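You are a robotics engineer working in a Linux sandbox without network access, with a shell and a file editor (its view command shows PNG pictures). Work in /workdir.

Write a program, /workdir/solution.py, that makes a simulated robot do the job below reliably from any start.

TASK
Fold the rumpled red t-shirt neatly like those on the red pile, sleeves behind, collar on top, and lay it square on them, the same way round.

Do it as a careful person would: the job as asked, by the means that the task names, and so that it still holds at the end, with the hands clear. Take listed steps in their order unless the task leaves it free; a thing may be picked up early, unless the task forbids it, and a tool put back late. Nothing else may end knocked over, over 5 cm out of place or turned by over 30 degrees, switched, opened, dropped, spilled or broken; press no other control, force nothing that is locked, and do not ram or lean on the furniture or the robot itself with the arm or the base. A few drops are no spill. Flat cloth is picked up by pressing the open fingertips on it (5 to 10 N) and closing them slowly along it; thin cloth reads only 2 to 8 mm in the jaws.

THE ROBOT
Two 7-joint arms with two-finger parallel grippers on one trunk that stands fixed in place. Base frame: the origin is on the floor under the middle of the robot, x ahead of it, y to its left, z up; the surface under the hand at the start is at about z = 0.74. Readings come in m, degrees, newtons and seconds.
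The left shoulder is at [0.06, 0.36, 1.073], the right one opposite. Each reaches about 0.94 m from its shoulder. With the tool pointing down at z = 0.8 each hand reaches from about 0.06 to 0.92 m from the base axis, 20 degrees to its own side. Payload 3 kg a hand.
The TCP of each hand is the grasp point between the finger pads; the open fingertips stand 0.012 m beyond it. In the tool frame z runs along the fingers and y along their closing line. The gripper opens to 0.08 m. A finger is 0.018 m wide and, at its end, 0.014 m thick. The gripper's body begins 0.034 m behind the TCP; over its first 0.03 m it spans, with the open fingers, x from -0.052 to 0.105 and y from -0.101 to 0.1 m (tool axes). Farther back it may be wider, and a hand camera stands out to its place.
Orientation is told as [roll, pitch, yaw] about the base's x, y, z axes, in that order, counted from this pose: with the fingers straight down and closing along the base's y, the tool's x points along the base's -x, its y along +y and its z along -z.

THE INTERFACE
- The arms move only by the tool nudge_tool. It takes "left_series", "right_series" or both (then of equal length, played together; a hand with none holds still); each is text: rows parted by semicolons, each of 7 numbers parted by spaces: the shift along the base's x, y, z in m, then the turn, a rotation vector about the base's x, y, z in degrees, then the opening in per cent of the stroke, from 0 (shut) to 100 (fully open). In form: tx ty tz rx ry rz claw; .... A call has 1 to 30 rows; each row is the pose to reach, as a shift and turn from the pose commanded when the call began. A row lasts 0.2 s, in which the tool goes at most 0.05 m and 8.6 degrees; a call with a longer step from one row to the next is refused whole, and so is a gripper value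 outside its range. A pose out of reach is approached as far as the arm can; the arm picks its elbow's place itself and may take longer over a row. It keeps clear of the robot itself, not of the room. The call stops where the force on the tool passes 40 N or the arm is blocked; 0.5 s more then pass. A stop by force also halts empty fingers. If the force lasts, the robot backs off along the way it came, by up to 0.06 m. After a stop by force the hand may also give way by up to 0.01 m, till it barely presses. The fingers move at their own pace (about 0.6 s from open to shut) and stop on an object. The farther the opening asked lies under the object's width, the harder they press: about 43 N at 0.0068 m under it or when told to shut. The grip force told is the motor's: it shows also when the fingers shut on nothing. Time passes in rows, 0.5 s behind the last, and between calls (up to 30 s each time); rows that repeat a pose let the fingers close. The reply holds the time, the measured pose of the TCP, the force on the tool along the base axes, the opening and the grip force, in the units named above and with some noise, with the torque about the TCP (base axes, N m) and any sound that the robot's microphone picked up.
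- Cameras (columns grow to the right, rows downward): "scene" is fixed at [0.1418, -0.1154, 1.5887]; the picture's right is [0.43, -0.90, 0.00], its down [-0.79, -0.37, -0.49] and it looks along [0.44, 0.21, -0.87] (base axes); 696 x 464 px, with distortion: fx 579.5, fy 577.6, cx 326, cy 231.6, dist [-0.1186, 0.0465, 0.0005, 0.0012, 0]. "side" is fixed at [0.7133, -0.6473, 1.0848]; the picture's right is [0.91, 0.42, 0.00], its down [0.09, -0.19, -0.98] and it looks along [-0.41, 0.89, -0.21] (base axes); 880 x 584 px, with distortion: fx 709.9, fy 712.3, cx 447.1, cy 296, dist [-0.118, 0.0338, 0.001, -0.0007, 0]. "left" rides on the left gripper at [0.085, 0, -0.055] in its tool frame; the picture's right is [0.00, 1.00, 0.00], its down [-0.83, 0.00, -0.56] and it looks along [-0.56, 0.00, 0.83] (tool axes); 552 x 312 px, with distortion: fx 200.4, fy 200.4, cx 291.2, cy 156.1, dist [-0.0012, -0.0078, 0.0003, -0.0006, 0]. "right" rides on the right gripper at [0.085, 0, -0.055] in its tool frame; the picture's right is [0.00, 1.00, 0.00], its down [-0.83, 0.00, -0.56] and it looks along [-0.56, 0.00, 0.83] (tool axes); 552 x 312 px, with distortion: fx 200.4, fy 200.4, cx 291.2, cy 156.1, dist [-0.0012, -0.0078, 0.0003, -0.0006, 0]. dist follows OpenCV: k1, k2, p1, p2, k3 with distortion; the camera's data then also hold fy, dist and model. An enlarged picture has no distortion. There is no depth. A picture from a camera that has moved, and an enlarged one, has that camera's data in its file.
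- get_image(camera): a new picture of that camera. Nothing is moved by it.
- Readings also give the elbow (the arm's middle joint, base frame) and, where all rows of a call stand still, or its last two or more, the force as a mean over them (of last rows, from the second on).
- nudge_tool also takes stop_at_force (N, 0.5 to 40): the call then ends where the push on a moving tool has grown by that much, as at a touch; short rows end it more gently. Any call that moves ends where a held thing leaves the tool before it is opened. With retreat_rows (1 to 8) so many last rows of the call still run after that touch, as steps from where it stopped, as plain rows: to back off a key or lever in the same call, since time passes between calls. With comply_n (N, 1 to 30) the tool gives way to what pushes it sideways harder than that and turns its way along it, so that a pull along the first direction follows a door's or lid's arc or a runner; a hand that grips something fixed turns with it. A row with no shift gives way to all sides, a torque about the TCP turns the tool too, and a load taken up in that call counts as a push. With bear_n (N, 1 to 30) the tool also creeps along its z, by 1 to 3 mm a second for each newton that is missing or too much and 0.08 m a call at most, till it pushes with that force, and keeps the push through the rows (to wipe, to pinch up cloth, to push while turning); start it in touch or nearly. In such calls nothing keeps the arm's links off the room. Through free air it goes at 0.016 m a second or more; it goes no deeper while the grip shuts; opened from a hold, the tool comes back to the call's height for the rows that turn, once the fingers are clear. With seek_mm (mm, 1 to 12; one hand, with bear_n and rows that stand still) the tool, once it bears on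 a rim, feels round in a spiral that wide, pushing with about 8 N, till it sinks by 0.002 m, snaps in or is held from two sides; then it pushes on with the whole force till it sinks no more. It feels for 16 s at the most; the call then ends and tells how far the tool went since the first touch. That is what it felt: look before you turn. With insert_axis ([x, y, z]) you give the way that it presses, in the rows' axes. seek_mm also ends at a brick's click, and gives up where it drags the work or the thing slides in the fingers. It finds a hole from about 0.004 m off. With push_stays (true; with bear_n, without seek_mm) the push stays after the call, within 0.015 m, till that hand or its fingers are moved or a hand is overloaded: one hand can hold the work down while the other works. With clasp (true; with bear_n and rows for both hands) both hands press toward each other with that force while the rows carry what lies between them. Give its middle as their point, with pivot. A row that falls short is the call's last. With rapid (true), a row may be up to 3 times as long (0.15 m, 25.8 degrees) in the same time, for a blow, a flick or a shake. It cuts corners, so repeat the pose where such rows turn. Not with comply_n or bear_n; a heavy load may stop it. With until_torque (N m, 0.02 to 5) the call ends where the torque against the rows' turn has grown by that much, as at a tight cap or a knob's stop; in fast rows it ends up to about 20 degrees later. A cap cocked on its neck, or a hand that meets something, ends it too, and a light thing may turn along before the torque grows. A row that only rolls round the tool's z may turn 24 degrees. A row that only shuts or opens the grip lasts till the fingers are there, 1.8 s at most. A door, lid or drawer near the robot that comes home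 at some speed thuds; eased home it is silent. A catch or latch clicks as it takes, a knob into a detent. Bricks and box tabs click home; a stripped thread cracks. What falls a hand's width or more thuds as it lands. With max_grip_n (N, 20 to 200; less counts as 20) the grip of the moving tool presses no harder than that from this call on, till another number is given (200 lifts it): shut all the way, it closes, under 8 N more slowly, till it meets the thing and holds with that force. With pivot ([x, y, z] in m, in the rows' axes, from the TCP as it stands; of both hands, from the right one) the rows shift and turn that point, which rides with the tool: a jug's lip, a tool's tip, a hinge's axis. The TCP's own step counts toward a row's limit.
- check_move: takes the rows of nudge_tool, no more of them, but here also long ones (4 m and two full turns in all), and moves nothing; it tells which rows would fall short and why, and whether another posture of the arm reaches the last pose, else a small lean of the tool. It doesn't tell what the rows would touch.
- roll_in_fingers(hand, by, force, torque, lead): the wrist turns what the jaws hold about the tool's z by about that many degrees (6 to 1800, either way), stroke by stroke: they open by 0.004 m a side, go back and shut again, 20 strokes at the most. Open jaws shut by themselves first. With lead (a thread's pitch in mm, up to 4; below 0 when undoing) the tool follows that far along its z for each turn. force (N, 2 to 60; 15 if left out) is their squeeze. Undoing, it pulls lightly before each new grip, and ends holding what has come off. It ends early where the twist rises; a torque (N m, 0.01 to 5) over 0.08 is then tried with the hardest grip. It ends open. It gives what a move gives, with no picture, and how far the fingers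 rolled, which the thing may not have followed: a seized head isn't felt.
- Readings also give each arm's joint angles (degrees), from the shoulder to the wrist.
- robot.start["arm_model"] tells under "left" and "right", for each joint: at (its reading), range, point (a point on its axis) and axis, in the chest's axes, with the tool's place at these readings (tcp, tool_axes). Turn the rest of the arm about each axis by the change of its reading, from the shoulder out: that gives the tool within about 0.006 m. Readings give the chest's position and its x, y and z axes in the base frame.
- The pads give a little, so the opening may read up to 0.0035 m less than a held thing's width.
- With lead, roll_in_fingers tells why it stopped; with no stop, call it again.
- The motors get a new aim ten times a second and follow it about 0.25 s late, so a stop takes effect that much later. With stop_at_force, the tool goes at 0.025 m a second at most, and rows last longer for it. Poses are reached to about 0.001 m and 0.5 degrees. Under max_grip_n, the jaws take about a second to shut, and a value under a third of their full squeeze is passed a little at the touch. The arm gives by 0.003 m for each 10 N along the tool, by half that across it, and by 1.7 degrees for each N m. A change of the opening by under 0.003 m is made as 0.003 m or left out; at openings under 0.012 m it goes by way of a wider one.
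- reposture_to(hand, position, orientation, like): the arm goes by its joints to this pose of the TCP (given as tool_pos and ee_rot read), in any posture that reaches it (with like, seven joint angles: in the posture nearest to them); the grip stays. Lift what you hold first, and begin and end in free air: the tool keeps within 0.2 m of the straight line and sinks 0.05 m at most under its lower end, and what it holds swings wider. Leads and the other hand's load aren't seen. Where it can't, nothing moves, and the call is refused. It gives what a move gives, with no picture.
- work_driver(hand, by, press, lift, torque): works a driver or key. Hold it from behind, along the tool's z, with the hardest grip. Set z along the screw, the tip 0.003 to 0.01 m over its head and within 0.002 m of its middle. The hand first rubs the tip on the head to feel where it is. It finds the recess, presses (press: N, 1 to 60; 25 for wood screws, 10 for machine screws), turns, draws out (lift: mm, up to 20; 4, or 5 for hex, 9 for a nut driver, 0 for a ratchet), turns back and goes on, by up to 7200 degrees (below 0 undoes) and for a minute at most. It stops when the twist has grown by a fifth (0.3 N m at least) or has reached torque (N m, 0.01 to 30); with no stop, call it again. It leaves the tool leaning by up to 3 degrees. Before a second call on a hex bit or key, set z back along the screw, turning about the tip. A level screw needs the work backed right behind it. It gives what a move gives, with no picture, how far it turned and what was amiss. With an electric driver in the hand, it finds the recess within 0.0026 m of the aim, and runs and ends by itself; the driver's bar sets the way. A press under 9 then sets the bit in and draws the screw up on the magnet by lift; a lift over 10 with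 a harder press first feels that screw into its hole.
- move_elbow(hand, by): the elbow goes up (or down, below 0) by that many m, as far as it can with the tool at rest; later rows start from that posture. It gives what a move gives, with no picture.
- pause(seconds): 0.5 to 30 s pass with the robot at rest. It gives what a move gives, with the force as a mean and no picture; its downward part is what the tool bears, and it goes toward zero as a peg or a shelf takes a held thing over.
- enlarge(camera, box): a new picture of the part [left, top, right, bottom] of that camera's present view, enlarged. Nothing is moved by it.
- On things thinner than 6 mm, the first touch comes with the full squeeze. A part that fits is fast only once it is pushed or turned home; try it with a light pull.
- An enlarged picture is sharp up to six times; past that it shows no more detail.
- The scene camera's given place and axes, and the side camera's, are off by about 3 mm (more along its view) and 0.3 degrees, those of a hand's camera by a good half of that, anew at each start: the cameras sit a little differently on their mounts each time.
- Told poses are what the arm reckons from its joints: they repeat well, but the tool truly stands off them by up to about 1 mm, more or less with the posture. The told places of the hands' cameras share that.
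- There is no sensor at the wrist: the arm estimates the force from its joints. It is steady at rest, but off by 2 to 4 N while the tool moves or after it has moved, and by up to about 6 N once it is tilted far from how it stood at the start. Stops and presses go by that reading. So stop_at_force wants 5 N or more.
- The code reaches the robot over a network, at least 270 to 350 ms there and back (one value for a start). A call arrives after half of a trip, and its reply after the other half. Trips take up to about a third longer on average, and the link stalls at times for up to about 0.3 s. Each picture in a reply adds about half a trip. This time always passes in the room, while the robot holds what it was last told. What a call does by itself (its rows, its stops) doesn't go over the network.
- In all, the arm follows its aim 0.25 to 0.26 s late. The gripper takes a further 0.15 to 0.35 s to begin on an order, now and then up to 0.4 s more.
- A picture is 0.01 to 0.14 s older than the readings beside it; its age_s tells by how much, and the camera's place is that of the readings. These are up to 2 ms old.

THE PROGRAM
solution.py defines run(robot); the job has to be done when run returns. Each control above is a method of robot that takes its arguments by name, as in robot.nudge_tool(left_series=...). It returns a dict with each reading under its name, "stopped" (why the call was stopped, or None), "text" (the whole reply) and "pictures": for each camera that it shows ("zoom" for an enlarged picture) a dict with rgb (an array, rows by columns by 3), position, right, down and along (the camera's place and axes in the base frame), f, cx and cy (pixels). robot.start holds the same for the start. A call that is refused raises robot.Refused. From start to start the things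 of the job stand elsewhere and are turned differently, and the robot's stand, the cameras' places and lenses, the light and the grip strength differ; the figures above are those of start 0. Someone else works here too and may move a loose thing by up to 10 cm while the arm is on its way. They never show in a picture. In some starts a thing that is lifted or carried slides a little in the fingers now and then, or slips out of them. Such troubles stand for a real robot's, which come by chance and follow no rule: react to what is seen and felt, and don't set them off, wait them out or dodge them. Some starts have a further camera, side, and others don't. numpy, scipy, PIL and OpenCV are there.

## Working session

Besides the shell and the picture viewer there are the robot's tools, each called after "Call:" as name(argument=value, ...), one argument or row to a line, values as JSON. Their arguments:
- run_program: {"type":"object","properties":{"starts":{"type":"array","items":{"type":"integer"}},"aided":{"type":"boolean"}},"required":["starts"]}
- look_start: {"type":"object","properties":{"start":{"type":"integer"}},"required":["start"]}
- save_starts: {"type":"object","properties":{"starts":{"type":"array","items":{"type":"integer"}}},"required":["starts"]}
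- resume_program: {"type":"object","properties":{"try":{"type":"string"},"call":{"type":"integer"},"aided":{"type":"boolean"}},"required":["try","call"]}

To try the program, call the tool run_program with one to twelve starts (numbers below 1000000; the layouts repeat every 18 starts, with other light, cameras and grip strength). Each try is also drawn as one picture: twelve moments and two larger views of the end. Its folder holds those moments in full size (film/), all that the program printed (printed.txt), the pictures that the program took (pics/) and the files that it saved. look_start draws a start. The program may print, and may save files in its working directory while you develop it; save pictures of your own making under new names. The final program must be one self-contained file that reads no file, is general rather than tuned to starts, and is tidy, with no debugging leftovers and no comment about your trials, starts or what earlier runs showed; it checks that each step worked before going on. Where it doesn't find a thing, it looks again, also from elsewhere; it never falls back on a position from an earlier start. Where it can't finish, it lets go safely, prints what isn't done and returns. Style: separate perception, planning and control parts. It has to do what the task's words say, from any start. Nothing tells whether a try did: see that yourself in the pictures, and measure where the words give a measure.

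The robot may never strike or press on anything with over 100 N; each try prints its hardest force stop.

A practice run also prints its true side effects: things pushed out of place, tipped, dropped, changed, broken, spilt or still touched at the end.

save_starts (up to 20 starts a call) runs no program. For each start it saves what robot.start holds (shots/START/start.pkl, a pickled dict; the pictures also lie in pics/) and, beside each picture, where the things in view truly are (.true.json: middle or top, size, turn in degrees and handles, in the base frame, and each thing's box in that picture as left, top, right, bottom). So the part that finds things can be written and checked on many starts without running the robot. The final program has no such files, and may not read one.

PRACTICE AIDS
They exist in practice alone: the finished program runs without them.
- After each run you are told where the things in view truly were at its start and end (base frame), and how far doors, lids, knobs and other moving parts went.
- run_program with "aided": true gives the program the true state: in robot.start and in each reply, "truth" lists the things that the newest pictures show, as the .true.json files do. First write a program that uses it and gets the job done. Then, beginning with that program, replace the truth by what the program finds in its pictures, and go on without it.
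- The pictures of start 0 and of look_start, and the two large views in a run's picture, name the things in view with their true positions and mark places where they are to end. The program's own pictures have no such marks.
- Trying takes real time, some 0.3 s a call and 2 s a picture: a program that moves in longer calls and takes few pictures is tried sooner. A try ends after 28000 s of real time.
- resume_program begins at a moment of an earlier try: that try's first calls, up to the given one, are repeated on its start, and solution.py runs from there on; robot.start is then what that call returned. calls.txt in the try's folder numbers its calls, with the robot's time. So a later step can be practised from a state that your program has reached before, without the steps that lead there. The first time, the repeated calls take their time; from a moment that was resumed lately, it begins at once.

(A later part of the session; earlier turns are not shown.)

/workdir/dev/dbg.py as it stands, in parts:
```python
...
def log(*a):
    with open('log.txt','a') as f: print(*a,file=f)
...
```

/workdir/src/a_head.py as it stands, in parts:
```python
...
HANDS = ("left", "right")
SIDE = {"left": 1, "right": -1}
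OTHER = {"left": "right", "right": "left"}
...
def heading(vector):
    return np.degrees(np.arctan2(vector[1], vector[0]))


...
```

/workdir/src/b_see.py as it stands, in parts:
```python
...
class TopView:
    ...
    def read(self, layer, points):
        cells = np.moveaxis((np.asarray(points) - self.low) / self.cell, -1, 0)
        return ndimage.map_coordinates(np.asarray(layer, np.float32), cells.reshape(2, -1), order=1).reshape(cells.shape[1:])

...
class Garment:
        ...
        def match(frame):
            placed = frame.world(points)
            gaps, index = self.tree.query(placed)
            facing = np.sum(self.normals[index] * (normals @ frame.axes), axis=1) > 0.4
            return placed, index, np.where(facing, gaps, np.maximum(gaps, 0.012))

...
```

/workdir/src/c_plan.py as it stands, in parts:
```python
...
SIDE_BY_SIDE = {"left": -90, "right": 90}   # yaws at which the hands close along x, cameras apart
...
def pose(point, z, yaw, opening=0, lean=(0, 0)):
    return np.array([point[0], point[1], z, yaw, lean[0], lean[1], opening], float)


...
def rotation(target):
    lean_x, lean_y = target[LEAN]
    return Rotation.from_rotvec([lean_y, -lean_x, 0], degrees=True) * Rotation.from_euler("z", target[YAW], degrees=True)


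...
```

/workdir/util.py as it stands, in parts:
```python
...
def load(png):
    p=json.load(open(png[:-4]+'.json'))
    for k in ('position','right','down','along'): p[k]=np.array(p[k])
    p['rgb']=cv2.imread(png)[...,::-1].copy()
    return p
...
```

View /workdir/view/a.png

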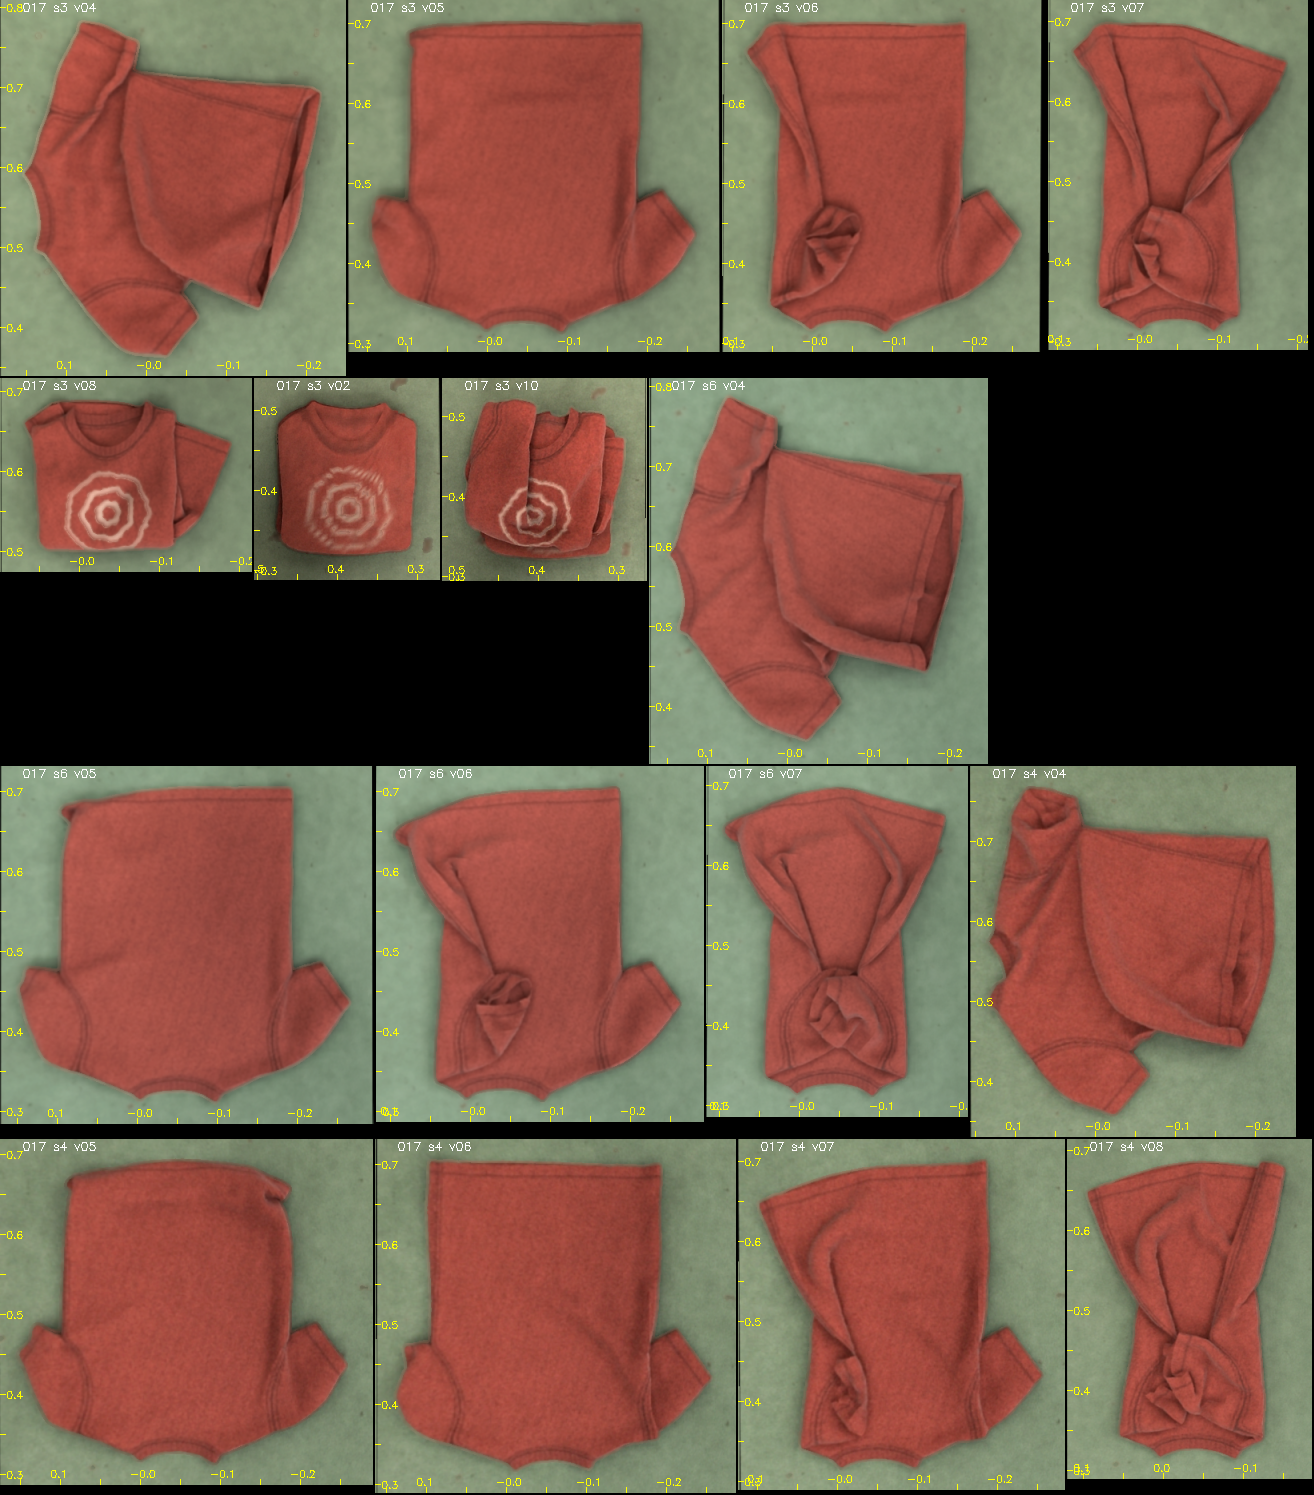

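```bash
cd /workdir && for s in 0 4 7 9; do echo "== $s"; tail -12 runs/017_start$s/log.txt | cut -c1-200; done; cat > /tmp/p.py <<'E'
import json,glob,numpy as np
for s in range(18):
    t=None
    for f in glob.glob(f'/workdir/shots/{s}/pics/*.true.json'):
        d=json.load(open(f)); d=d if isinstance(d,list) else d.get('things',d)
        for o in d:
            if o['name'].startswith('folded') and (o.get('middle') or o.get('top'))[2]>0.76: t=o
    c=np.array((t.get('middle') or t.get('top'))[:2]); a=np.radians([v for k,v in t.items() if 'turn' in k or 'yaw' in k][0]+90)
    u=np.array([np.cos(a),np.sin(a)]);v=np.array([-u[1],u[0]])
    R=lambda p:np.hypot(*(p-[0.06,-0.36])); L=lambda p:np.hypot(*(p-[0.06,0.36]))
    P={'nr':c-.09*u-.07*v,'fr':c+.09*u-.07*v,'nl':c-.09*u+.07*v,'fl':c+.09*u+.07*v}
    print(s,c,'%.0f'%np.degrees(a),'R:',' '.join('%s %.2f'%(k,R(p)) for k,p in P.items()),' L:',' '.join('%.2f'%L(p) for p in P.values()))
E
python3 /tmp/p.py
```

```text
== 0
    l 0.360 0.034 1.210 | -90 0 -0 | F -2 -1 -0 | gap 1.9 | el 0.03 0.39 1.40 | q 47 -22 0 121 0 80 -42
    r 0.360 -0.252 1.160 | 90 -0 -0 | F -1 1 0 | gap 2.3 | el -0.09 -0.42 1.36 | q 22 -44 -1 145 -1 80 -69
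[hang_and_lay] t=35.3 real=243 
    l 0.795 0.035 0.762 | -90 10 -0 | F -2 -1 0 | gap 1.9 | el 0.35 0.21 1.11 | q 29 69 -8 57 4 46 -66
    r 0.705 -0.253 0.762 | 90 0 0 | F -0 1 -0 | gap 2.3 | el 0.33 -0.30 1.24 | q 13 45 -4 101 5 34 -84
[release/hang_and_lay] t=43.2 real=286 
    l 0.794 0.035 0.832 | -90 10 0 | F -1 -0 -0 | gap 12.0 | el 0.34 0.21 1.16 | q 31 61 -10 62 5 48 -67
    r 0.735 -0.254 0.833 | 90 -0 -0 | F 0 2 -0 | gap 12.4 | el 0.32 -0.31 1.26 | q 13 41 -4 95 4 44 -83
[aim/look] t=46.8 real=289 stopped in row 13 (left hand): the arm was blocked; the commanded pose is now the measured one
    l 0.440 0.322 1.139 | -90 1 -0 | F 0 2 0 | gap 80.0 | el -0.03 0.43 1.38 | q 26 -34 -17 140 -10 72 -76
    r 0.563 -0.107 1.178 | 90 0 -14 | F -0 0 -0 | gap 80.0 | el 0.15 -0.31 1.38 | q 32 4 -2 96 -12 86 -58
    !! ['the left forearm leant on something, up to 30 N', 'stops so far: 1']
== 4
    l 0.345 0.038 0.757 | -98 0 -0 | F 1 -1 6 | gap 2.2 | el 0.22 0.23 1.33 | q 34 24 9 147 -23 9 -33
    r 0.332 -0.097 0.757 | 82 0 -0 | F 2 -2 7 | gap 2.4 | el 0.14 -0.18 1.33 | q 73 23 -18 153 50 8 -75
[fold_half] t=168.5 real=759 
    l 0.649 -0.002 0.765 | -98 -0 -0 | F -0 -0 3 | gap 2.2 | el 0.39 0.38 1.08 | q -17 83 70 85 -80 71 -33
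    r 0.624 -0.138 0.765 | 82 -0 -0 | F 1 -2 2 | gap 2.4 | el 0.27 -0.19 1.26 | q 45 42 -23 111 29 33 -80
[release/fold_half] t=175.8 real=802 
    l 0.667 -0.004 0.833 | -98 -0 0 | F 0 1 -0 | gap 12.0 | el 0.38 0.37 1.12 | q -16 78 74 82 -76 76 -36
    r 0.643 -0.142 0.834 | 82 -0 -0 | F 1 -1 1 | gap 12.5 | el 0.26 -0.22 1.29 | q 42 34 -22 110 20 39 -74
[aim/look] t=179.1 real=806 stopped in row 8 (left hand): the arm was blocked (forearm on something outside); the commanded pose is now the measured one
    l 0.543 0.160 0.995 | -95 1 0 | F -1 -2 -0 | gap 57.1 | el 0.27 0.56 1.22 | q -59 65 98 124 -66 82 -30
    r 0.620 -0.105 1.007 | 86 -0 -8 | F 1 -2 -3 | gap 57.4 | el 0.20 -0.25 1.35 | q 53 19 -29 105 2 61 -62
    !! ['the left forearm leant on something, up to 306 N', 'hardest press of base, trunk or arm so far: 298 N', 'stops so far: 1']
== 7
[aim/look] t=52.1 real=296 
    l 0.421 0.339 1.161 | -90 0 0 | F -1 -1 -1 | gap 79.9 | el -0.06 0.41 1.37 | q 17 -37 -11 140 -7 77 -80
    r 0.580 0.056 1.195 | 90 -0 -15 | F -0 1 1 | gap 79.9 | el 0.24 -0.21 1.30 | q 37 32 10 53 -16 105 -48
> find_site S[0.4600 -0.1925 0.2993]
> detail 4 G((0.669 0.048) a0.100 p0.0)
> find_flat None
> find_neck F[(0.649 0.216) 96.3]
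> plan_shoulder_hang t[{l:P[(0.774 0.184) -190.9], r:P[(0.536 0.156) 33.5]} {l:l[(0.895 0.177 1.130 -90.000 35.000 0.000 0.000) (0.895 0.177 1.090 -90.000 30.000 0.000 0.000) (0.860 0.177 1.030 -90.00
[take/hang_and_lay] t=59.3 real=305 stopped in row 9 (left hand): the arm was blocked (forearm on something outside); the commanded pose is now the measured one
    l 0.638 0.244 0.970 | -152 -0 1 | F -1 0 0 | gap 51.1 | el 0.25 0.49 1.30 | q 126 -40 -105 113 -45 64 -112
    r 0.551 0.118 0.983 | 55 0 -6 | F -1 1 -1 | gap 51.1 | el 0.24 -0.20 1.30 | q 39 32 8 86 -9 67 -6
    !! ['the left forearm leant on something, up to 30 N', 'stops so far: 1']
== 9
[aim/look] t=44.2 real=273 
    l 0.420 0.340 1.160 | -90 0 0 | F -2 -0 -1 | gap 79.6 | el -0.05 0.43 1.37 | q 22 -38 -15 140 -9 77 -78
    r 0.559 0.080 1.195 | 90 0 -15 | F 0 -1 -1 | gap 79.8 | el 0.23 -0.19 1.29 | q 43 33 3 52 -13 106 -46
> find_site S[0.3625 -0.1700 0.3204]
> detail 4 G((0.674 0.097) a0.099 p0.0)
> find_flat None
> find_neck F[(0.640 0.270) 97.9]
> plan_shoulder_hang t[{l:P[(0.766 0.240) -192.7], r:P[(0.530 0.207) 39.0]} {l:l[(0.797 0.199 1.130 -90.000 7.500 0.000 0.000) (0.797 0.199 1.090 -90.000 5.000 0.000 0.000) (0.762 0.199 1.030 -90.000 
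[take/hang_and_lay] t=52.1 real=284 stopped in row 10 (left hand): the arm was blocked (arm near the other arm); the commanded pose is now the measured one
    l 0.646 0.275 0.958 | -157 0 -0 | F 1 -0 -2 | gap 44.5 | el 0.27 0.58 1.18 | q 119 -70 -90 111 -71 83 -108
    r 0.542 0.162 0.969 | 57 -0 -5 | F 2 -2 -3 | gap 44.7 | el 0.23 -0.17 1.28 | q 48 37 -0 79 -4 68 -7
    !! ['left hand out of reach, approached as far as the arm can: row 10 (row 10: the arm would meet the other arm; short by 0.026 m and 6.0 degrees)', 'right hand out of reach, approached as far as Traceback (most recent call last):
  File "/tmp/p.py", line 7, in <module>
    if o['name'].startswith('folded') and (o.get('middle') or o.get('top'))[2]>0.76: t=o
                                          ~~~~~~~~~~~~~~~~~~~~~~~~~~~~~~~~~^^^
TypeError: 'NoneType' object is not subscriptable
```

```bash
cd /workdir && python3 - <<'E'
import json,pickle
d=json.load(open('shots/0/pics/000_scene.true.json')); print(str(d)[:1500])
s=pickle.load(open('shots/0/start.pkl','rb')); print(s.keys()); print(s['arm_model']['left'])
E
head -c 1500 runs/017_start3/calls.txt
```

```text
{'time_s': 0.0, 'things': [{'name': 'red t-shirt', 'centre': [0.508, -0.002, 0.756], 'corners': [[0.422, -0.111, 0.742], [0.603, -0.126, 0.752], [0.551, 0.123, 0.753], [0.464, 0.099, 0.742]], 'top_z': 0.799, 'own_corners': [[0.432, -0.047, 0.742], [0.603, -0.126, 0.752], [0.59, -0.022, 0.749], [0.538, 0.106, 0.741]], 'lies_open': 0.36, 'neck': [0.59, -0.051, 0.747], 'box': [290, 226, 455, 366]}, {'name': 'folded red t-shirt', 'centre': [0.606, 0.269, 0.77], 'size': [0.18, 0.199, 0.02], 'yaw': -88.0, 'tilt': 0, 'foot_top_z': [0.76, 0.781], 'box': [177, 124, 303, 226]}, {'name': 'folded red t-shirt', 'centre': [0.612, 0.274, 0.75], 'size': [0.18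, 0.199, 0.02], 'yaw': -90.0, 'tilt': 0, 'foot_top_z': [0.737, 0.762], 'box': [181, 161, 302, 230]}, {'name': 'red clamp bar', 'centre': [0.522, -0.497, 0.758], 'size': [0.224, 0.022, 0.012], 'yaw': 0.0, 'tilt': 0, 'foot_top_z': [0.752, 0.764]}, {'name': 'bar rest', 'centre': [0.522, -0.525, 0.746], 'size': [0.11, 0.172, 0.012], 'yaw': -90.0, 'tilt': 0, 'foot_top_z': [0.74, 0.752]}]}
dict_keys(['stopped', 'text', 'time_s', 'left_tool_pos', 'left_ee_rot', 'left_wrist_force', 'left_wrist_torque', 'left_finger_gap', 'left_finger_force', 'left_joint angles', 'left_elbow', 'right_tool_pos', 'right_ee_rot', 'right_wrist_force', 'right_wrist_torque', 'right_finger_gap', 'right_finger_force', 'right_joint angles', 'right_elbow', 'chest position', 'chest axes', 'pictures', 'arm_model'])
{'at': [15.05, -7.14, 4.86, 127.19, 0.71, 59.95, 19.54], 'range': [[-164.0, 164.0], [-99.0, 99.0], [-164.0, 164.0], [6.0, 174.0], [-164.0, 164.0], [-33.0, 179.0], [-209.0, 119.0]], 'point': [[0.06, 0.36, 0.0], [0.06, 0.36, 0.0], [0.0221, 0.3702, 0.3135], [0.099, 0.3423, 0.3238], [0.4508, 0.2164, 0.2027], [0.4508, 0.2164, 0.2027], [0.5337, 0.187, 0.0957]], 'axis': [[0.0, 0.0, -1.0], [0.2597, 0.9657, 0.0], [0.12, -0.0323, -0.9922], [0.34, 0.9404, 0.0105], [-0.8156, 0.2893, 0.5011], [0.3342, 0.9425, -0.0002], [0.0004, 0.0, 1.0]], 'slides': [False, False, False, False, False, False, False], 'tcp': [0.5337, 0.187, -0.0043], 'tool_axes': [[-1.0, -0.0004, 0.0004], [-0.0004, 1.0, 0.0], [-0.0004, 0.0, -1.0]]}
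1 3.5 s nudge_tool
2 3.8 s get_image
3 4.3 s get_image
4 5.0 s enlarge
5 7.7 s nudge_tool
6 8.1 s get_image
7 8.6 s enlarge
8 11.0 s nudge_tool
9 11.3 s get_image
10 11.9 s get_image
11 12.6 s enlarge
12 16.0 s nudge_tool
13 17.4 s nudge_tool
14 19.6 s nudge_tool
15 23.3 s nudge_tool
16 25.2 s nudge_tool
17 30.6 s nudge_tool
18 33.1 s nudge_tool
19 37.1 s nudge_tool
20 37.5 s get_image
21 38.0 s get_image
22 40.4 s nudge_tool
23 40.7 s get_image
24 41.2 s get_image
25 41.8 s enlarge
26 48.9 s nudge_tool
27 50.7 s nudge_tool
28 53.4 s nudge_tool
29 57.4 s nudge_tool
30 59.2 s nudge_tool
31 64.9 s nudge_tool
32 67.7 s nudge_tool
33 71.4 s nudge_tool
34 71.7 s get_image
35 72.2 s get_image
36 72.9 s enlarge
37 76.6 s nudge_tool
38 79.7 s nudge_tool
39 81.2 s nudge_tool
40 83.0 s nudge_tool
41 87.1 s nudge_tool
42 89.7 s nudge_tool
43 94.1 s nudge_tool
44 94.4 s get_image
45 95.1 s get_image
46 95.8 s enlarge
47 97.9 s nudge_tool
48 102.1 s nudge_tool
49 103.6 s nudge_tool
50 105.5 s nudge_tool
51 109.5 s nudge_tool
52 112.0 s nudge_tool
53 115.4 s nudge_tool
54 115.8 s get_image
55 116.2 s get_image
56 116.9 s enlarge
57 120.0 s nudge_tool
58 121.5 s nudge_tool
59 123.8 s nudge_tool
60 128.5 s nudge_tool
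61 132.2 s nudge_tool
62 135.3 s nudge_tool
63 135.6 s get_image
64 136.1 s get_image
65 136.8 s enlarge
66 140.2 s nudge_tool
67 140.6 s get_image
68 141.1 s enlarge
69 144.4 s nudge_tool
70 146.0 s nudge_tool
71 147.8 s nudge_tool
72 154.5 s nudge_tool
73 158.6 s nudge_tool
74
```

```bash
cd /workdir && cat > /tmp/p.py <<'E'
import json,glob,numpy as np
for s in range(18):
    t=None
    for f in glob.glob(f'/workdir/shots/{s}/pics/*.true.json'):
        for o in json.load(open(f))['things']:
            if o['name'].startswith('folded') and o['centre'][2]>0.76: t=o
            if o['name']=='red t-shirt': sh=o['centre']
    c=np.array(t['centre'][:2]); a=np.radians(t['yaw']+90)
    u=np.array([np.cos(a),np.sin(a)]);v=np.array([-u[1],u[0]])
    R=lambda p:np.hypot(*(p-[0.06,-0.36])); L=lambda p:np.hypot(*(p-[0.06,0.36]))
    P={'nr':c-.09*u-.07*v,'fr':c+.09*u-.07*v,'nl':c-.09*u+.07*v,'fl':c+.09*u+.07*v}
    print(s,c,'%4.0f'%np.degrees(a),'R:',' '.join('%s %.2f'%(k,R(p)) for k,p in P.items()),' L:',' '.join('%.2f'%L(p) for p in P.values()),sh[:2])
E
python3 /tmp/p.py; python3 - <<'E'
from PIL import Image
import glob
fs=sorted(glob.glob('/workdir/runs/017_start3/film/*')); print(fs)
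E
```

```text
0 [0.606 0.269]    2 R: nr 0.72 fr 0.85 nl 0.83 fl 0.95  L: 0.49 0.66 0.45 0.63 [0.508, -0.002]
1 [0.585 0.383]   18 R: nr 0.80 fr 0.95 nl 0.89 fl 1.02  L: 0.47 0.63 0.42 0.60 [0.604, 0.049]
2 [0.608 0.283]  -24 R: nr 0.76 fr 0.81 nl 0.89 fl 0.94  L: 0.45 0.63 0.49 0.66 [0.566, -0.026]
3 [0.416 0.387]   -1 R: nr 0.73 fr 0.81 nl 0.86 fl 0.93  L: 0.27 0.45 0.28 0.46 [0.498, -0.024]
4 [0.507 0.34 ]  -37 R: nr 0.77 fr 0.76 nl 0.91 fl 0.90  L: 0.33 0.49 0.43 0.56 [0.504, 0.09]
5 [0.489 0.354]  -22 R: nr 0.75 fr 0.78 nl 0.89 fl 0.92  L: 0.32 0.50 0.38 0.54 [0.579, 0.05]
6 [0.554 0.352]   31 R: nr 0.76 fr 0.93 nl 0.82 fl 0.98  L: 0.47 0.61 0.38 0.54 [0.509, -0.001]
7 [0.777 0.395]   16 R: nr 0.93 fr 1.09 nl 1.00 fl 1.15  L: 0.65 0.82 0.62 0.79 [0.682, 0.0]
8 [0.467 0.285]   11 R: nr 0.65 fr 0.78 nl 0.76 fl 0.88  L: 0.37 0.52 0.31 0.48 [0.543, 0.038]
9 [0.653 0.43 ]   30 R: nr 0.88 fr 1.05 nl 0.94 fl 1.10  L: 0.55 0.71 0.49 0.66 [0.552, 0.112]
10 [0.497 0.392]   -6 R: nr 0.77 fr 0.85 nl 0.90 fl 0.97  L: 0.34 0.52 0.37 0.54 [0.568, -0.011]
11 [0.489 0.362]  -11 R: nr 0.75 fr 0.81 nl 0.88 fl 0.94  L: 0.33 0.51 0.36 0.53 [0.505, 0.039]
12 [0.458 0.425]   -5 R: nr 0.78 fr 0.86 nl 0.92 fl 0.98  L: 0.30 0.48 0.35 0.51 [0.516, 0.021]
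13 [0.567 0.385]   27 R: nr 0.79 fr 0.95 nl 0.86 fl 1.01  L: 0.47 0.62 0.40 0.57 [0.604, -0.023]
14 [0.458 0.338]    7 R: nr 0.69 fr 0.81 nl 0.81 fl 0.91  L: 0.33 0.50 0.30 0.48 [0.569, 0.0]
15 [0.41  0.304]   -9 R: nr 0.66 fr 0.72 nl 0.80 fl 0.85  L: 0.27 0.45 0.27 0.45 [0.509, -0.037]
16 [0.462 0.214]   11 R: nr 0.59 fr 0.73 nl 0.69 fl 0.81  L: 0.40 0.54 0.31 0.48 [0.576, 0.01]
17 [0.519 0.302]  -20 R: nr 0.72 fr 0.77 nl 0.86 fl 0.90  L: 0.36 0.54 0.40 0.57 [0.584, 0.048]
['/workdir/runs/017_start3/film/00_0s.png', '/workdir/runs/017_start3/film/01_16s.png', '/workdir/runs/017_start3/film/02_31s.png', '/workdir/runs/017_start3/film/03_49s.png', '/workdir/runs/017_start3/film/04_65s.png', '/workdir/runs/017_start3/film/05_77s.png', '/workdir/runs/017_start3/film/06_95s.png', '/workdir/runs/017_start3/film/07_110s.png', '/workdir/runs/017_start3/film/08_122s.png', '/workdir/runs/017_start3/film/09_136s.png', '/workdir/runs/017_start3/film/10_155s.png', '/workdir/runs/017_start3/film/11_165s.png']
```

```bash
cd /workdir && cat > kin.py <<'E'
import numpy as np,pickle,re,glob
from scipy.spatial.transform import Rotation
exec(open('/workdir/src/a_head.py').read()); exec(open('/workdir/src/b_see.py').read()); exec(open('/workdir/src/c_plan.py').read())
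ST=pickle.load(open('/workdir/shots/0/start.pkl','rb'))
DOWN=np.diag([-1.,1,-1])
class Kin:
    def __init__(s,hand):
        m=ST['arm_model'][hand]; s.at=np.array(m['at']); s.rng=np.array(m['range']); s.P=np.array(m['point'])+ST['chest position']; s.A=np.array(m['axis'])
        s.tcp=np.array(m['tcp'])+ST['chest position']; s.R=np.array(m['tool_axes']).T
    def fk(s,q):
        R=np.eye(3); t=np.zeros(3); P=[];A=[]
        rs=Rotation.from_rotvec(s.A*np.radians(q-s.at)[:,None]).as_matrix()
        for p,a,r in zip(s.P,s.A,rs):
            P.append(R@p+t);A.append(R@a)
            t=t+R@(p-r@p); R=R@r
        return R@s.tcp+t,R@s.R,np.array(P),np.array(A)
    def jac(s,q):
        p,R,P,A=s.fk(q); return p,R,np.vstack([np.cross(A,p-P).T,A.T])
    def step(s,q,target,W=np.ones(7),lam=1e-4,n=3,wr=1.0):
        Rt=rotation(target).as_matrix()@DOWN
        for _ in range(n):
            p,R,J=s.jac(q); e=np.r_[target[:3]-p,Rotation.from_matrix(Rt@R.T).as_rotvec()*wr]; J=J*np.r_[1,1,1,wr,wr,wr][:,None]
            q=q+np.degrees(W*(J.T@np.linalg.solve((J*W)@J.T+lam*np.eye(6),e)))
        return q
K={h:Kin(h) for h in HANDS}
def parse(d):
    out={'left':[],'right':[]}; tag=None
    for l in open(d+'/log.txt'):
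        if l.startswith('['): tag=l.split()[0]; stop='stopped' in l
        elif re.match(r'    [lr] ',l):
            a=l[6:].split('|'); h='left' if l[4]=='l' else 'right'
            out[h].append((tag,stop,np.r_[[float(x) for x in a[0].split()],[float(x) for x in a[1].split()],0],np.array([float(x) for x in a[5].split()[1:]])))
    return out
E
cat > /tmp/k1.py <<'E'
exec(open('/workdir/kin.py').read())
cases=[]
for d in glob.glob('/workdir/runs/017_*'):
    for h,L in parse(d).items():
        for a,b in zip(L,L[1:]):
            if b[0].startswith(('[aim','[take')) and not b[1] and np.linalg.norm(a[2][:3]-b[2][:3])>0.1: cases.append((h,a,b))
print(len(cases))
for h,a,b in cases[:40]:
    q=a[3]
    for t in np.linspace(a[2],b[2],25): q=K[h].step(q,t,n=2)
    print(h[0],b[0][:10],a[3].astype(int),'->',b[3].astype(int),'pred',q.round().astype(int))
E
python3 /tmp/k1.py
```

```text
86
l [aim/look_ [ 21 -37 -14 140  -9  77 -78] -> [ 26   4  -7 107 -14  75 -67] pred [ 26   4  -7 107 -14  75 -67]
l [aim/look] [ 26   4  -7 107 -14  75 -67] -> [ 22 -38 -14 140  -9  77 -78] pred [ 21 -38 -14 140  -9  77 -78]
l [take/hang [ 22 -38 -14 140  -9  77 -78] -> [  38   20  -11  130    8   31 -146] pred [  40   20  -12  130    8   31 -146]
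r [aim/look_ [ 25  18  20  77 -16  97 -46] -> [  9 -36  -4 140  -3  77 -84] pred [  9 -36  -4 140  -3  77 -84]
r [aim/look] [  9 -36  -4 140  -3  77 -84] -> [ 22   8  22  90 -14  94 -46] pred [ 21   8  23  90 -14  93 -46]
r [take/hang [ 22   8  22  90 -14  94 -46] -> [ 20  10  19 146  -8  25  14] pred [ 21  10  19 146  -7  25  14]
l [aim/look_ [ 14 -37  -8 140  -5  77 -82] -> [ 11  36 -10  62  -9  84 -86] pred [ 12  36 -10  62  -9  84 -86]
l [aim/look] [ 11  36 -10  62  -9  84 -86] -> [ 14 -37  -9 140  -5  77 -81] pred [ 14 -36  -8 139  -5  77 -82]
l [take/hang [ 14 -37  -9 140  -5  77 -81] -> [  22   39   -2   95    1   46 -142] pred [  23   39   -3   95    3   46 -143]
l [aim/look] [ 20  62  -8  62   3  42 -75] -> [ 17 -37 -11 140  -7  77 -80] pred [ 18 -37 -11 140  -7  77 -80]
r [aim/look_ [ 27  33  14  53 -20 104 -54] -> [  8 -36  -4 140  -3  76 -84] pred [  8 -37  -4 140  -2  77 -85]
r [aim/look] [  8 -36  -4 140  -3  76 -84] -> [ 26  33  15  53 -20 104 -53] pred [ 26  33  15  53 -20 104 -53]
r [take/hang [ 26  33  15  53 -20 104 -53] -> [ 19  27  10 116  -8  36  -4] pred [ 19  27   9 116  -7  37  -5]
r [aim/look] [ 13  57   7  66  -7  58 -70] -> [ 33  31   9  56 -16 103 -52] pred [ 33  31   8  55 -16 103 -52]
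l [aim/look_ [ 20 -37 -13 139  -8  77 -79] -> [ 18   8 -16 103 -14  70 -83] pred [ 19   8 -17 103 -13  70 -84]
l [aim/look] [ 18   8 -16 103 -14  70 -83] -> [ 20 -37 -13 140  -8  77 -79] pred [ 19 -37 -13 140  -8  77 -79]
l [take/hang [ 20 -37 -13 140  -8  77 -79] -> [  32   16  -16  136    9   29 -142] pred [  32   16  -17  136   10   29 -143]
l [aim/look] [ 18  60 -12  63  11  48 -84] -> [ 22 -38 -15 140  -9  77 -78] pred [ 22 -38 -15 140  -9  77 -78]
r [aim/look_ [ 40  33  12  52 -17 107 -42] -> [ 18 -37 -12 139  -7  77 -80] pred [ 17 -37 -11 139  -7  77 -80]
r [aim/look] [ 18 -37 -12 139  -7  77 -80] -> [ 40  33  13  53 -17 106 -41] pred [ 40  33  13  52 -17 107 -42]
r [take/hang [ 40  33  13  53 -17 106 -41] -> [ 34  23   8 124  -5  33  -3] pred [ 34  23   9 125  -6  33  -2]
r [aim/look] [ 21  60   1  60  -2  58 -67] -> [ 43  33   3  52 -13 106 -46] pred [ 44  33   1  52 -12 106 -47]
l [aim/look_ [ 14 -37  -8 140  -5  77 -82] -> [ 14 -16   0 130 -15  71 -70] pred [ 14 -16   0 130 -15  71 -70]
l [aim/look] [ 14 -16   0 130 -15  71 -70] -> [ 14 -37  -8 140  -5  77 -82] pred [ 14 -37  -8 140  -5  77 -82]
l [take/hang [ 14 -37  -8 140  -5  77 -82] -> [  28   18  -10  132    6   30 -166] pred [  28   18  -10  132    6   30 -166]
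l [aim/look] [ 19  60   3  60  -3  60 -67] -> [  9 -36  -4 139  -3  77 -84] pred [  7 -36  -3 139  -2  77 -85]
l [take/hang [  9 -36  -4 139  -3  77 -84] -> [  -6   40   31  102  -27   46 -151] pred [  21   34    2  103   -1   42 -167]
l [aim/look] [ 10   7  33 156 -12  18 -36] -> [ -3 -37   5 140   3  76 -90] pred [ -4 -36   6 140   4  77 -90]
l [take/hang [ -3 -37   5 140   3  76 -90] -> [ 10   5  32 154  -6  22 -60] pred [  9   4  33 154  -7  22 -60]
l [aim/look] [ 11   7  32 156 -11  18 -37] -> [ -2 -36   5 140   3  76 -89] pred [ -3 -36   5 140   3  77 -90]
l [take/fold [ -2 -36   5 140   3  76 -89] -> [-10   9  40 150 -13  23  41] pred [-13   9  42 150 -15  24  43]
l [aim/look] [ 23  29  31 120 -35  56  77] -> [  8 -36  -4 139  -2  77 -84] pred [  8 -36  -3 139  -2  77 -85]
l [take/fold [  8 -36  -4 140  -2  76 -84] -> [ 25   6  22 151  -6  23 -46] pred [ 24   6  24 151  -6  23 -45]
r [aim/look_ [ 35  22  18  70 -16 101 -39] -> [ 14 -36  -9 140  -5  77 -82] pred [ 15 -37  -9 140  -6  77 -81]
r [aim/look] [ 14 -36  -9 140  -5  77 -82] -> [ 33  22  20  70 -16 101 -38] pred [ 33  22  20  70 -17 101 -38]
r [take/hang [ 33  22  20  70 -16 101 -38] -> [ 36  18  14 132 -10  31  38] pred [ 36  18  14 132  -9  30  37]
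r [aim/look] [ 24  37 -12 103  11  41 -83] -> [ 45   3  -7  96 -12  90 -51] pred [ 48   3 -11  95 -11  91 -52]
r [take/hang [ 45   3  -7  96 -12  90 -51] -> [ 55  22  -5 124   4  33  11] pred [ 53  22  -3 125   2  33  12]
r [aim/look] [ 57  -2 -25 168  -4  14 -54] -> [ 56  10 -21  88  -9  92 -54] pred [ 56  10 -21  87  -9  92 -55]
r [take/hang [ 56  10 -21  88  -9  92 -54] -> [ 59  -3 -27 164  -4  19 -75] pred [ 58  -3 -26 164  -4  19 -75]
```

```bash
cd /workdir && cat >> kin.py <<'E'
def chain(h,q,n=7):
    p,R,P,A=K[h].fk(q); top=P[6]-0.107*R[:,2]
    pts=[P[1],P[3],P[4],top,p-0.06*R[:,2]]
    return np.vstack([np.linspace(a,b,k) for a,b,k in zip(pts,pts[1:],(8,12,4,7))]),P
def gap(ql,qr):
    a,_=chain('left',ql); b,_=chain('right',qr); D=np.linalg.norm(a[:,None]-b[None],axis=2); i,j=np.unravel_index(D.argmin(),D.shape)
    nm=lambda i:'UUUUUUUUFFFFFFFFFFFFWWWWHHHHHHH'[i]
    return D.min(),nm(i)+nm(j)
def planar(h,t,q3=0):
    d=t[:2]-[0.06,0.36*SIDE[h]]; sg=1
    q=np.array([-heading(d)*(1 if h=='left' else -1),20,q3,110,0,50,0.]); 
    p,R,_,_=K[h].fk(q)
    y=heading((R@DOWN)@[1,0,0]); q[6]+=(t[3]-y)*np.sign(K[h].A[6][2])
    W=np.ones(7);W[2]=0
    return K[h].step(q,t,W=W,lam=1e-3,n=25)
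E
cat > /tmp/k2.py <<'E'
exec(open('/workdir/kin.py').read())
print(K['right'].A.round(2),K['right'].rng,K['right'].P.round(3), K['right'].at)
for d in sorted(glob.glob('/workdir/runs/017_*')):
    prev={}; cur={}; tag=None; rec=[]
    for l in open(d+'/log.txt'):
        if l.startswith('['): 
            rec.append([l.split()[0],dict(cur),cur]); cur=dict(cur); rec[-1][2]=cur
        elif re.match(r'    [lr] ',l):
            a=l[6:].split('|'); h='left' if l[4]=='l' else 'right'
            cur[h]=(np.r_[[float(x) for x in a[0].split()],[float(x) for x in a[1].split()],0],np.array([float(x) for x in a[5].split()[1:]]))
    for tag,a,b in rec[1:]:
        if not tag.startswith(('[aim','[take')): continue
        q={h:a[h][1] for h in HANDS}; g=(9,'')
        for f in np.linspace(0,1,20):
            for h in HANDS: q[h]=K[h].step(q[h],a[h][0]+f*(b[h][0]-a[h][0]),n=2)
            g=min(g,gap(q['left'],q['right']))
        dev=[np.abs(q[h]-b[h][1]).max() for h in HANDS]
        if g[0]<0.26 or max(dev)>4: print(d[-7:],tag[:14],'pred gap %.3f %s'%g,'real end gap %.3f %s'%gap(b['left'][1],b['right'][1]),'dev %.0f %.0f'%tuple(dev))
E
python3 /tmp/k2.py
```

```text
[[ 0.    0.    1.  ]
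 [-0.19  0.98  0.  ]
 [-0.28 -0.05  0.96]
 [-0.33  0.94 -0.04]
 [ 0.79  0.25 -0.55]
 [-0.3   0.95 -0.  ]
 [ 0.   -0.   -1.  ]] [[-164.  164.]
 [ -99.   99.]
 [-164.  164.]
 [   6.  174.]
 [-164.  164.]
 [ -33.  179.]
 [-209.  119.]] [[ 0.06  -0.36   1.073]
 [ 0.06  -0.36   1.073]
 [-0.028 -0.377  1.376]
 [ 0.047 -0.35   1.399]
 [ 0.394 -0.236  1.255]
 [ 0.394 -0.236  1.255]
 [ 0.478 -0.21   1.148]] [ 10.91 -16.48   8.52 139.89   2.85  56.44  17.45]
_start0 [take/hang_and pred gap 0.220 WW real end gap 0.222 WW dev 2 1
_start3 [take/hang_and pred gap 0.217 WW real end gap 0.215 WW dev 1 1
_start3 [take/hang_and pred gap 0.135 FW real end gap 0.189 FW dev 47 1
_start3 [aim/look] pred gap 0.247 HH real end gap 0.347 WW dev 5 1
_start3 [take/fold_hal pred gap 0.141 HH real end gap 0.146 WW dev 2 1
_start3 [aim/look] pred gap 0.143 HH real end gap 0.369 WW dev 1 2
_start4 [aim/look] pred gap 0.221 WW real end gap 0.220 WW dev 0 1
_start4 [aim/look_at_p pred gap 0.221 WW real end gap 0.589 WH dev 0 1
_start4 [aim/look] pred gap 0.222 WW real end gap 0.226 WW dev 0 1
_start4 [take/hang_and pred gap 0.185 WW real end gap 0.191 FW dev 1 1
_start4 [take/hang_and pred gap 0.145 FW real end gap 0.181 FW dev 30 2
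_start4 [aim/look] pred gap 0.252 HH real end gap 0.356 WW dev 2 1
_start4 [take/hang_and pred gap 0.242 HH real end gap 0.243 HH dev 1 1
_start4 [aim/look] pred gap 0.252 HH real end gap 0.343 WW dev 1 2
_start4 [aim/look] pred gap 0.317 HW real end gap 0.370 WW dev 1 5
_start4 [take/fold_hal pred gap 0.139 HH real end gap 0.137 HH dev 2 3
_start4 [aim/look] pred gap 0.140 HH real end gap 0.246 WW dev 1 1
_start6 [take/hang_and pred gap 0.225 HH real end gap 0.225 WW dev 1 1
_start6 [take/hang_and pred gap 0.142 FW real end gap 0.178 FW dev 32 2
_start6 [aim/look] pred gap 0.247 HH real end gap 0.353 WW dev 2 5
_start6 [take/fold_hal pred gap 0.144 HH real end gap 0.143 WW dev 2 0
_start7 [take/hang_and pred gap 0.224 WW real end gap 0.219 WW dev 2 1
_start7 [take/hang_and pred gap 0.114 WW real end gap 0.130 WW dev 99 1
_start9 [aim/look] pred gap 0.223 WW real end gap 0.226 WW dev 0 1
_start9 [aim/look_at_p pred gap 0.223 WW real end gap 0.678 FH dev 1 2
_start9 [aim/look] pred gap 0.221 WW real end gap 0.217 WW dev 1 1
_start9 [take/hang_and pred gap 0.201 WW real end gap 0.217 WW dev 1 1
_start9 [aim/look] pred gap 0.247 WW real end gap 0.256 WW dev 1 2
_start9 [take/hang_and pred gap 0.100 FW real end gap 0.141 WW dev 87 2
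```

```bash
cd /workdir && cat > /tmp/k3.py <<'E'
exec(open('/workdir/kin.py').read())
def run(paths):
    q={h:planar(h,paths[h][0]) for h in HANDS}; g=(9,''); ey=0; err=0; lim=99
    for k in range(len(paths['left'])):
        for f in np.linspace(0,1,4):
            for h in HANDS:
                t=paths[h][max(k-1,0)]*(1-f)+f*paths[h][k]; q[h]=K[h].step(q[h],t,n=2,lam=1e-3)
                err=max(err,np.linalg.norm(K[h].fk(q[h])[0]-t[:3])); lim=min(lim,(q[h]-K[h].rng[:,0]).min(),(K[h].rng[:,1]-q[h]).min(),q[h][3]-35)
            g=min(g,gap(q['left'],q['right'])); ey=max(ey,K['left'].fk(q['left'])[2][3][1])
    return 'gap %.3f %s ey %.2f err %.3f lim %.0f'%(*g,ey,err,lim)
if __name__=='__main__':
  for xc,y0 in [(0.29,-0.05),(0.33,-0.05),(0.38,0.03),(0.46,-0.02)]:
    for s in (1,-1):
        far='left' if s>0 else 'right'; near=OTHER[far]
        for ln in (0,15,25):
          for lf in ((0,) if xc<0.4 else (20,)):
            P={near:[pose((xc+0.12,y0+s*a),z,SIDE_BY_SIDE[near],0,(0,s*ln)) for a,z in [(0.2,0.755),(0.085,0.85),(-0.02,0.765)]],
               far:[pose((xc+0.372,y0+s*a),z,0,0,(lf,0)) for a,z in [(0.14,0.755),(0.085,0.8),(0.04,0.76)]]}
            print(xc,y0,s,ln,lf,run(P))
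E
python3 /tmp/k3.py
```

```text
0.29 -0.05 1 0 0 gap 0.117 FW ey 0.24 err 0.000 lim 30
0.29 -0.05 1 15 0 gap 0.143 FW ey 0.24 err 0.000 lim 32
0.29 -0.05 1 25 0 gap 0.165 FW ey 0.24 err 0.000 lim 35
0.29 -0.05 -1 0 0 gap 0.106 WF ey 0.19 err 0.000 lim 44
0.29 -0.05 -1 15 0 gap 0.133 WF ey 0.21 err 0.000 lim 39
0.29 -0.05 -1 25 0 gap 0.155 WF ey 0.20 err 0.000 lim 42
0.33 -0.05 1 0 0 gap 0.104 FW ey 0.24 err 0.000 lim 36
0.33 -0.05 1 15 0 gap 0.133 FW ey 0.24 err 0.000 lim 36
0.33 -0.05 1 25 0 gap 0.158 FW ey 0.24 err 0.000 lim 38
0.33 -0.05 -1 0 0 gap 0.094 WF ey 0.19 err 0.000 lim 43
0.33 -0.05 -1 15 0 gap 0.125 WF ey 0.21 err 0.000 lim 43
0.33 -0.05 -1 25 0 gap 0.147 WF ey 0.21 err 0.000 lim 44
0.38 0.03 1 0 0 gap 0.080 FW ey 0.28 err 0.000 lim 34
0.38 0.03 1 15 0 gap 0.113 FW ey 0.28 err 0.000 lim 34
0.38 0.03 1 25 0 gap 0.137 FW ey 0.28 err 0.000 lim 34
0.38 0.03 -1 0 0 gap 0.085 WF ey 0.22 err 0.000 lim 22
0.38 0.03 -1 15 0 gap 0.118 WF ey 0.24 err 0.000 lim 22
0.38 0.03 -1 25 0 gap 0.143 WF ey 0.23 err 0.000 lim 22
0.46 -0.02 1 0 20 gap 0.028 FW ey 0.26 err 0.001 lim 11
0.46 -0.02 1 15 20 gap 0.070 FW ey 0.26 err 0.001 lim 11
0.46 -0.02 1 25 20 gap 0.099 FH ey 0.26 err 0.001 lim 11
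0.46 -0.02 -1 0 20 gap 0.028 WF ey 0.20 err 0.000 lim 19
0.46 -0.02 -1 15 20 gap 0.062 WF ey 0.22 err 0.000 lim 22
0.46 -0.02 -1 25 20 gap 0.093 HF ey 0.23 err 0.000 lim 22
```

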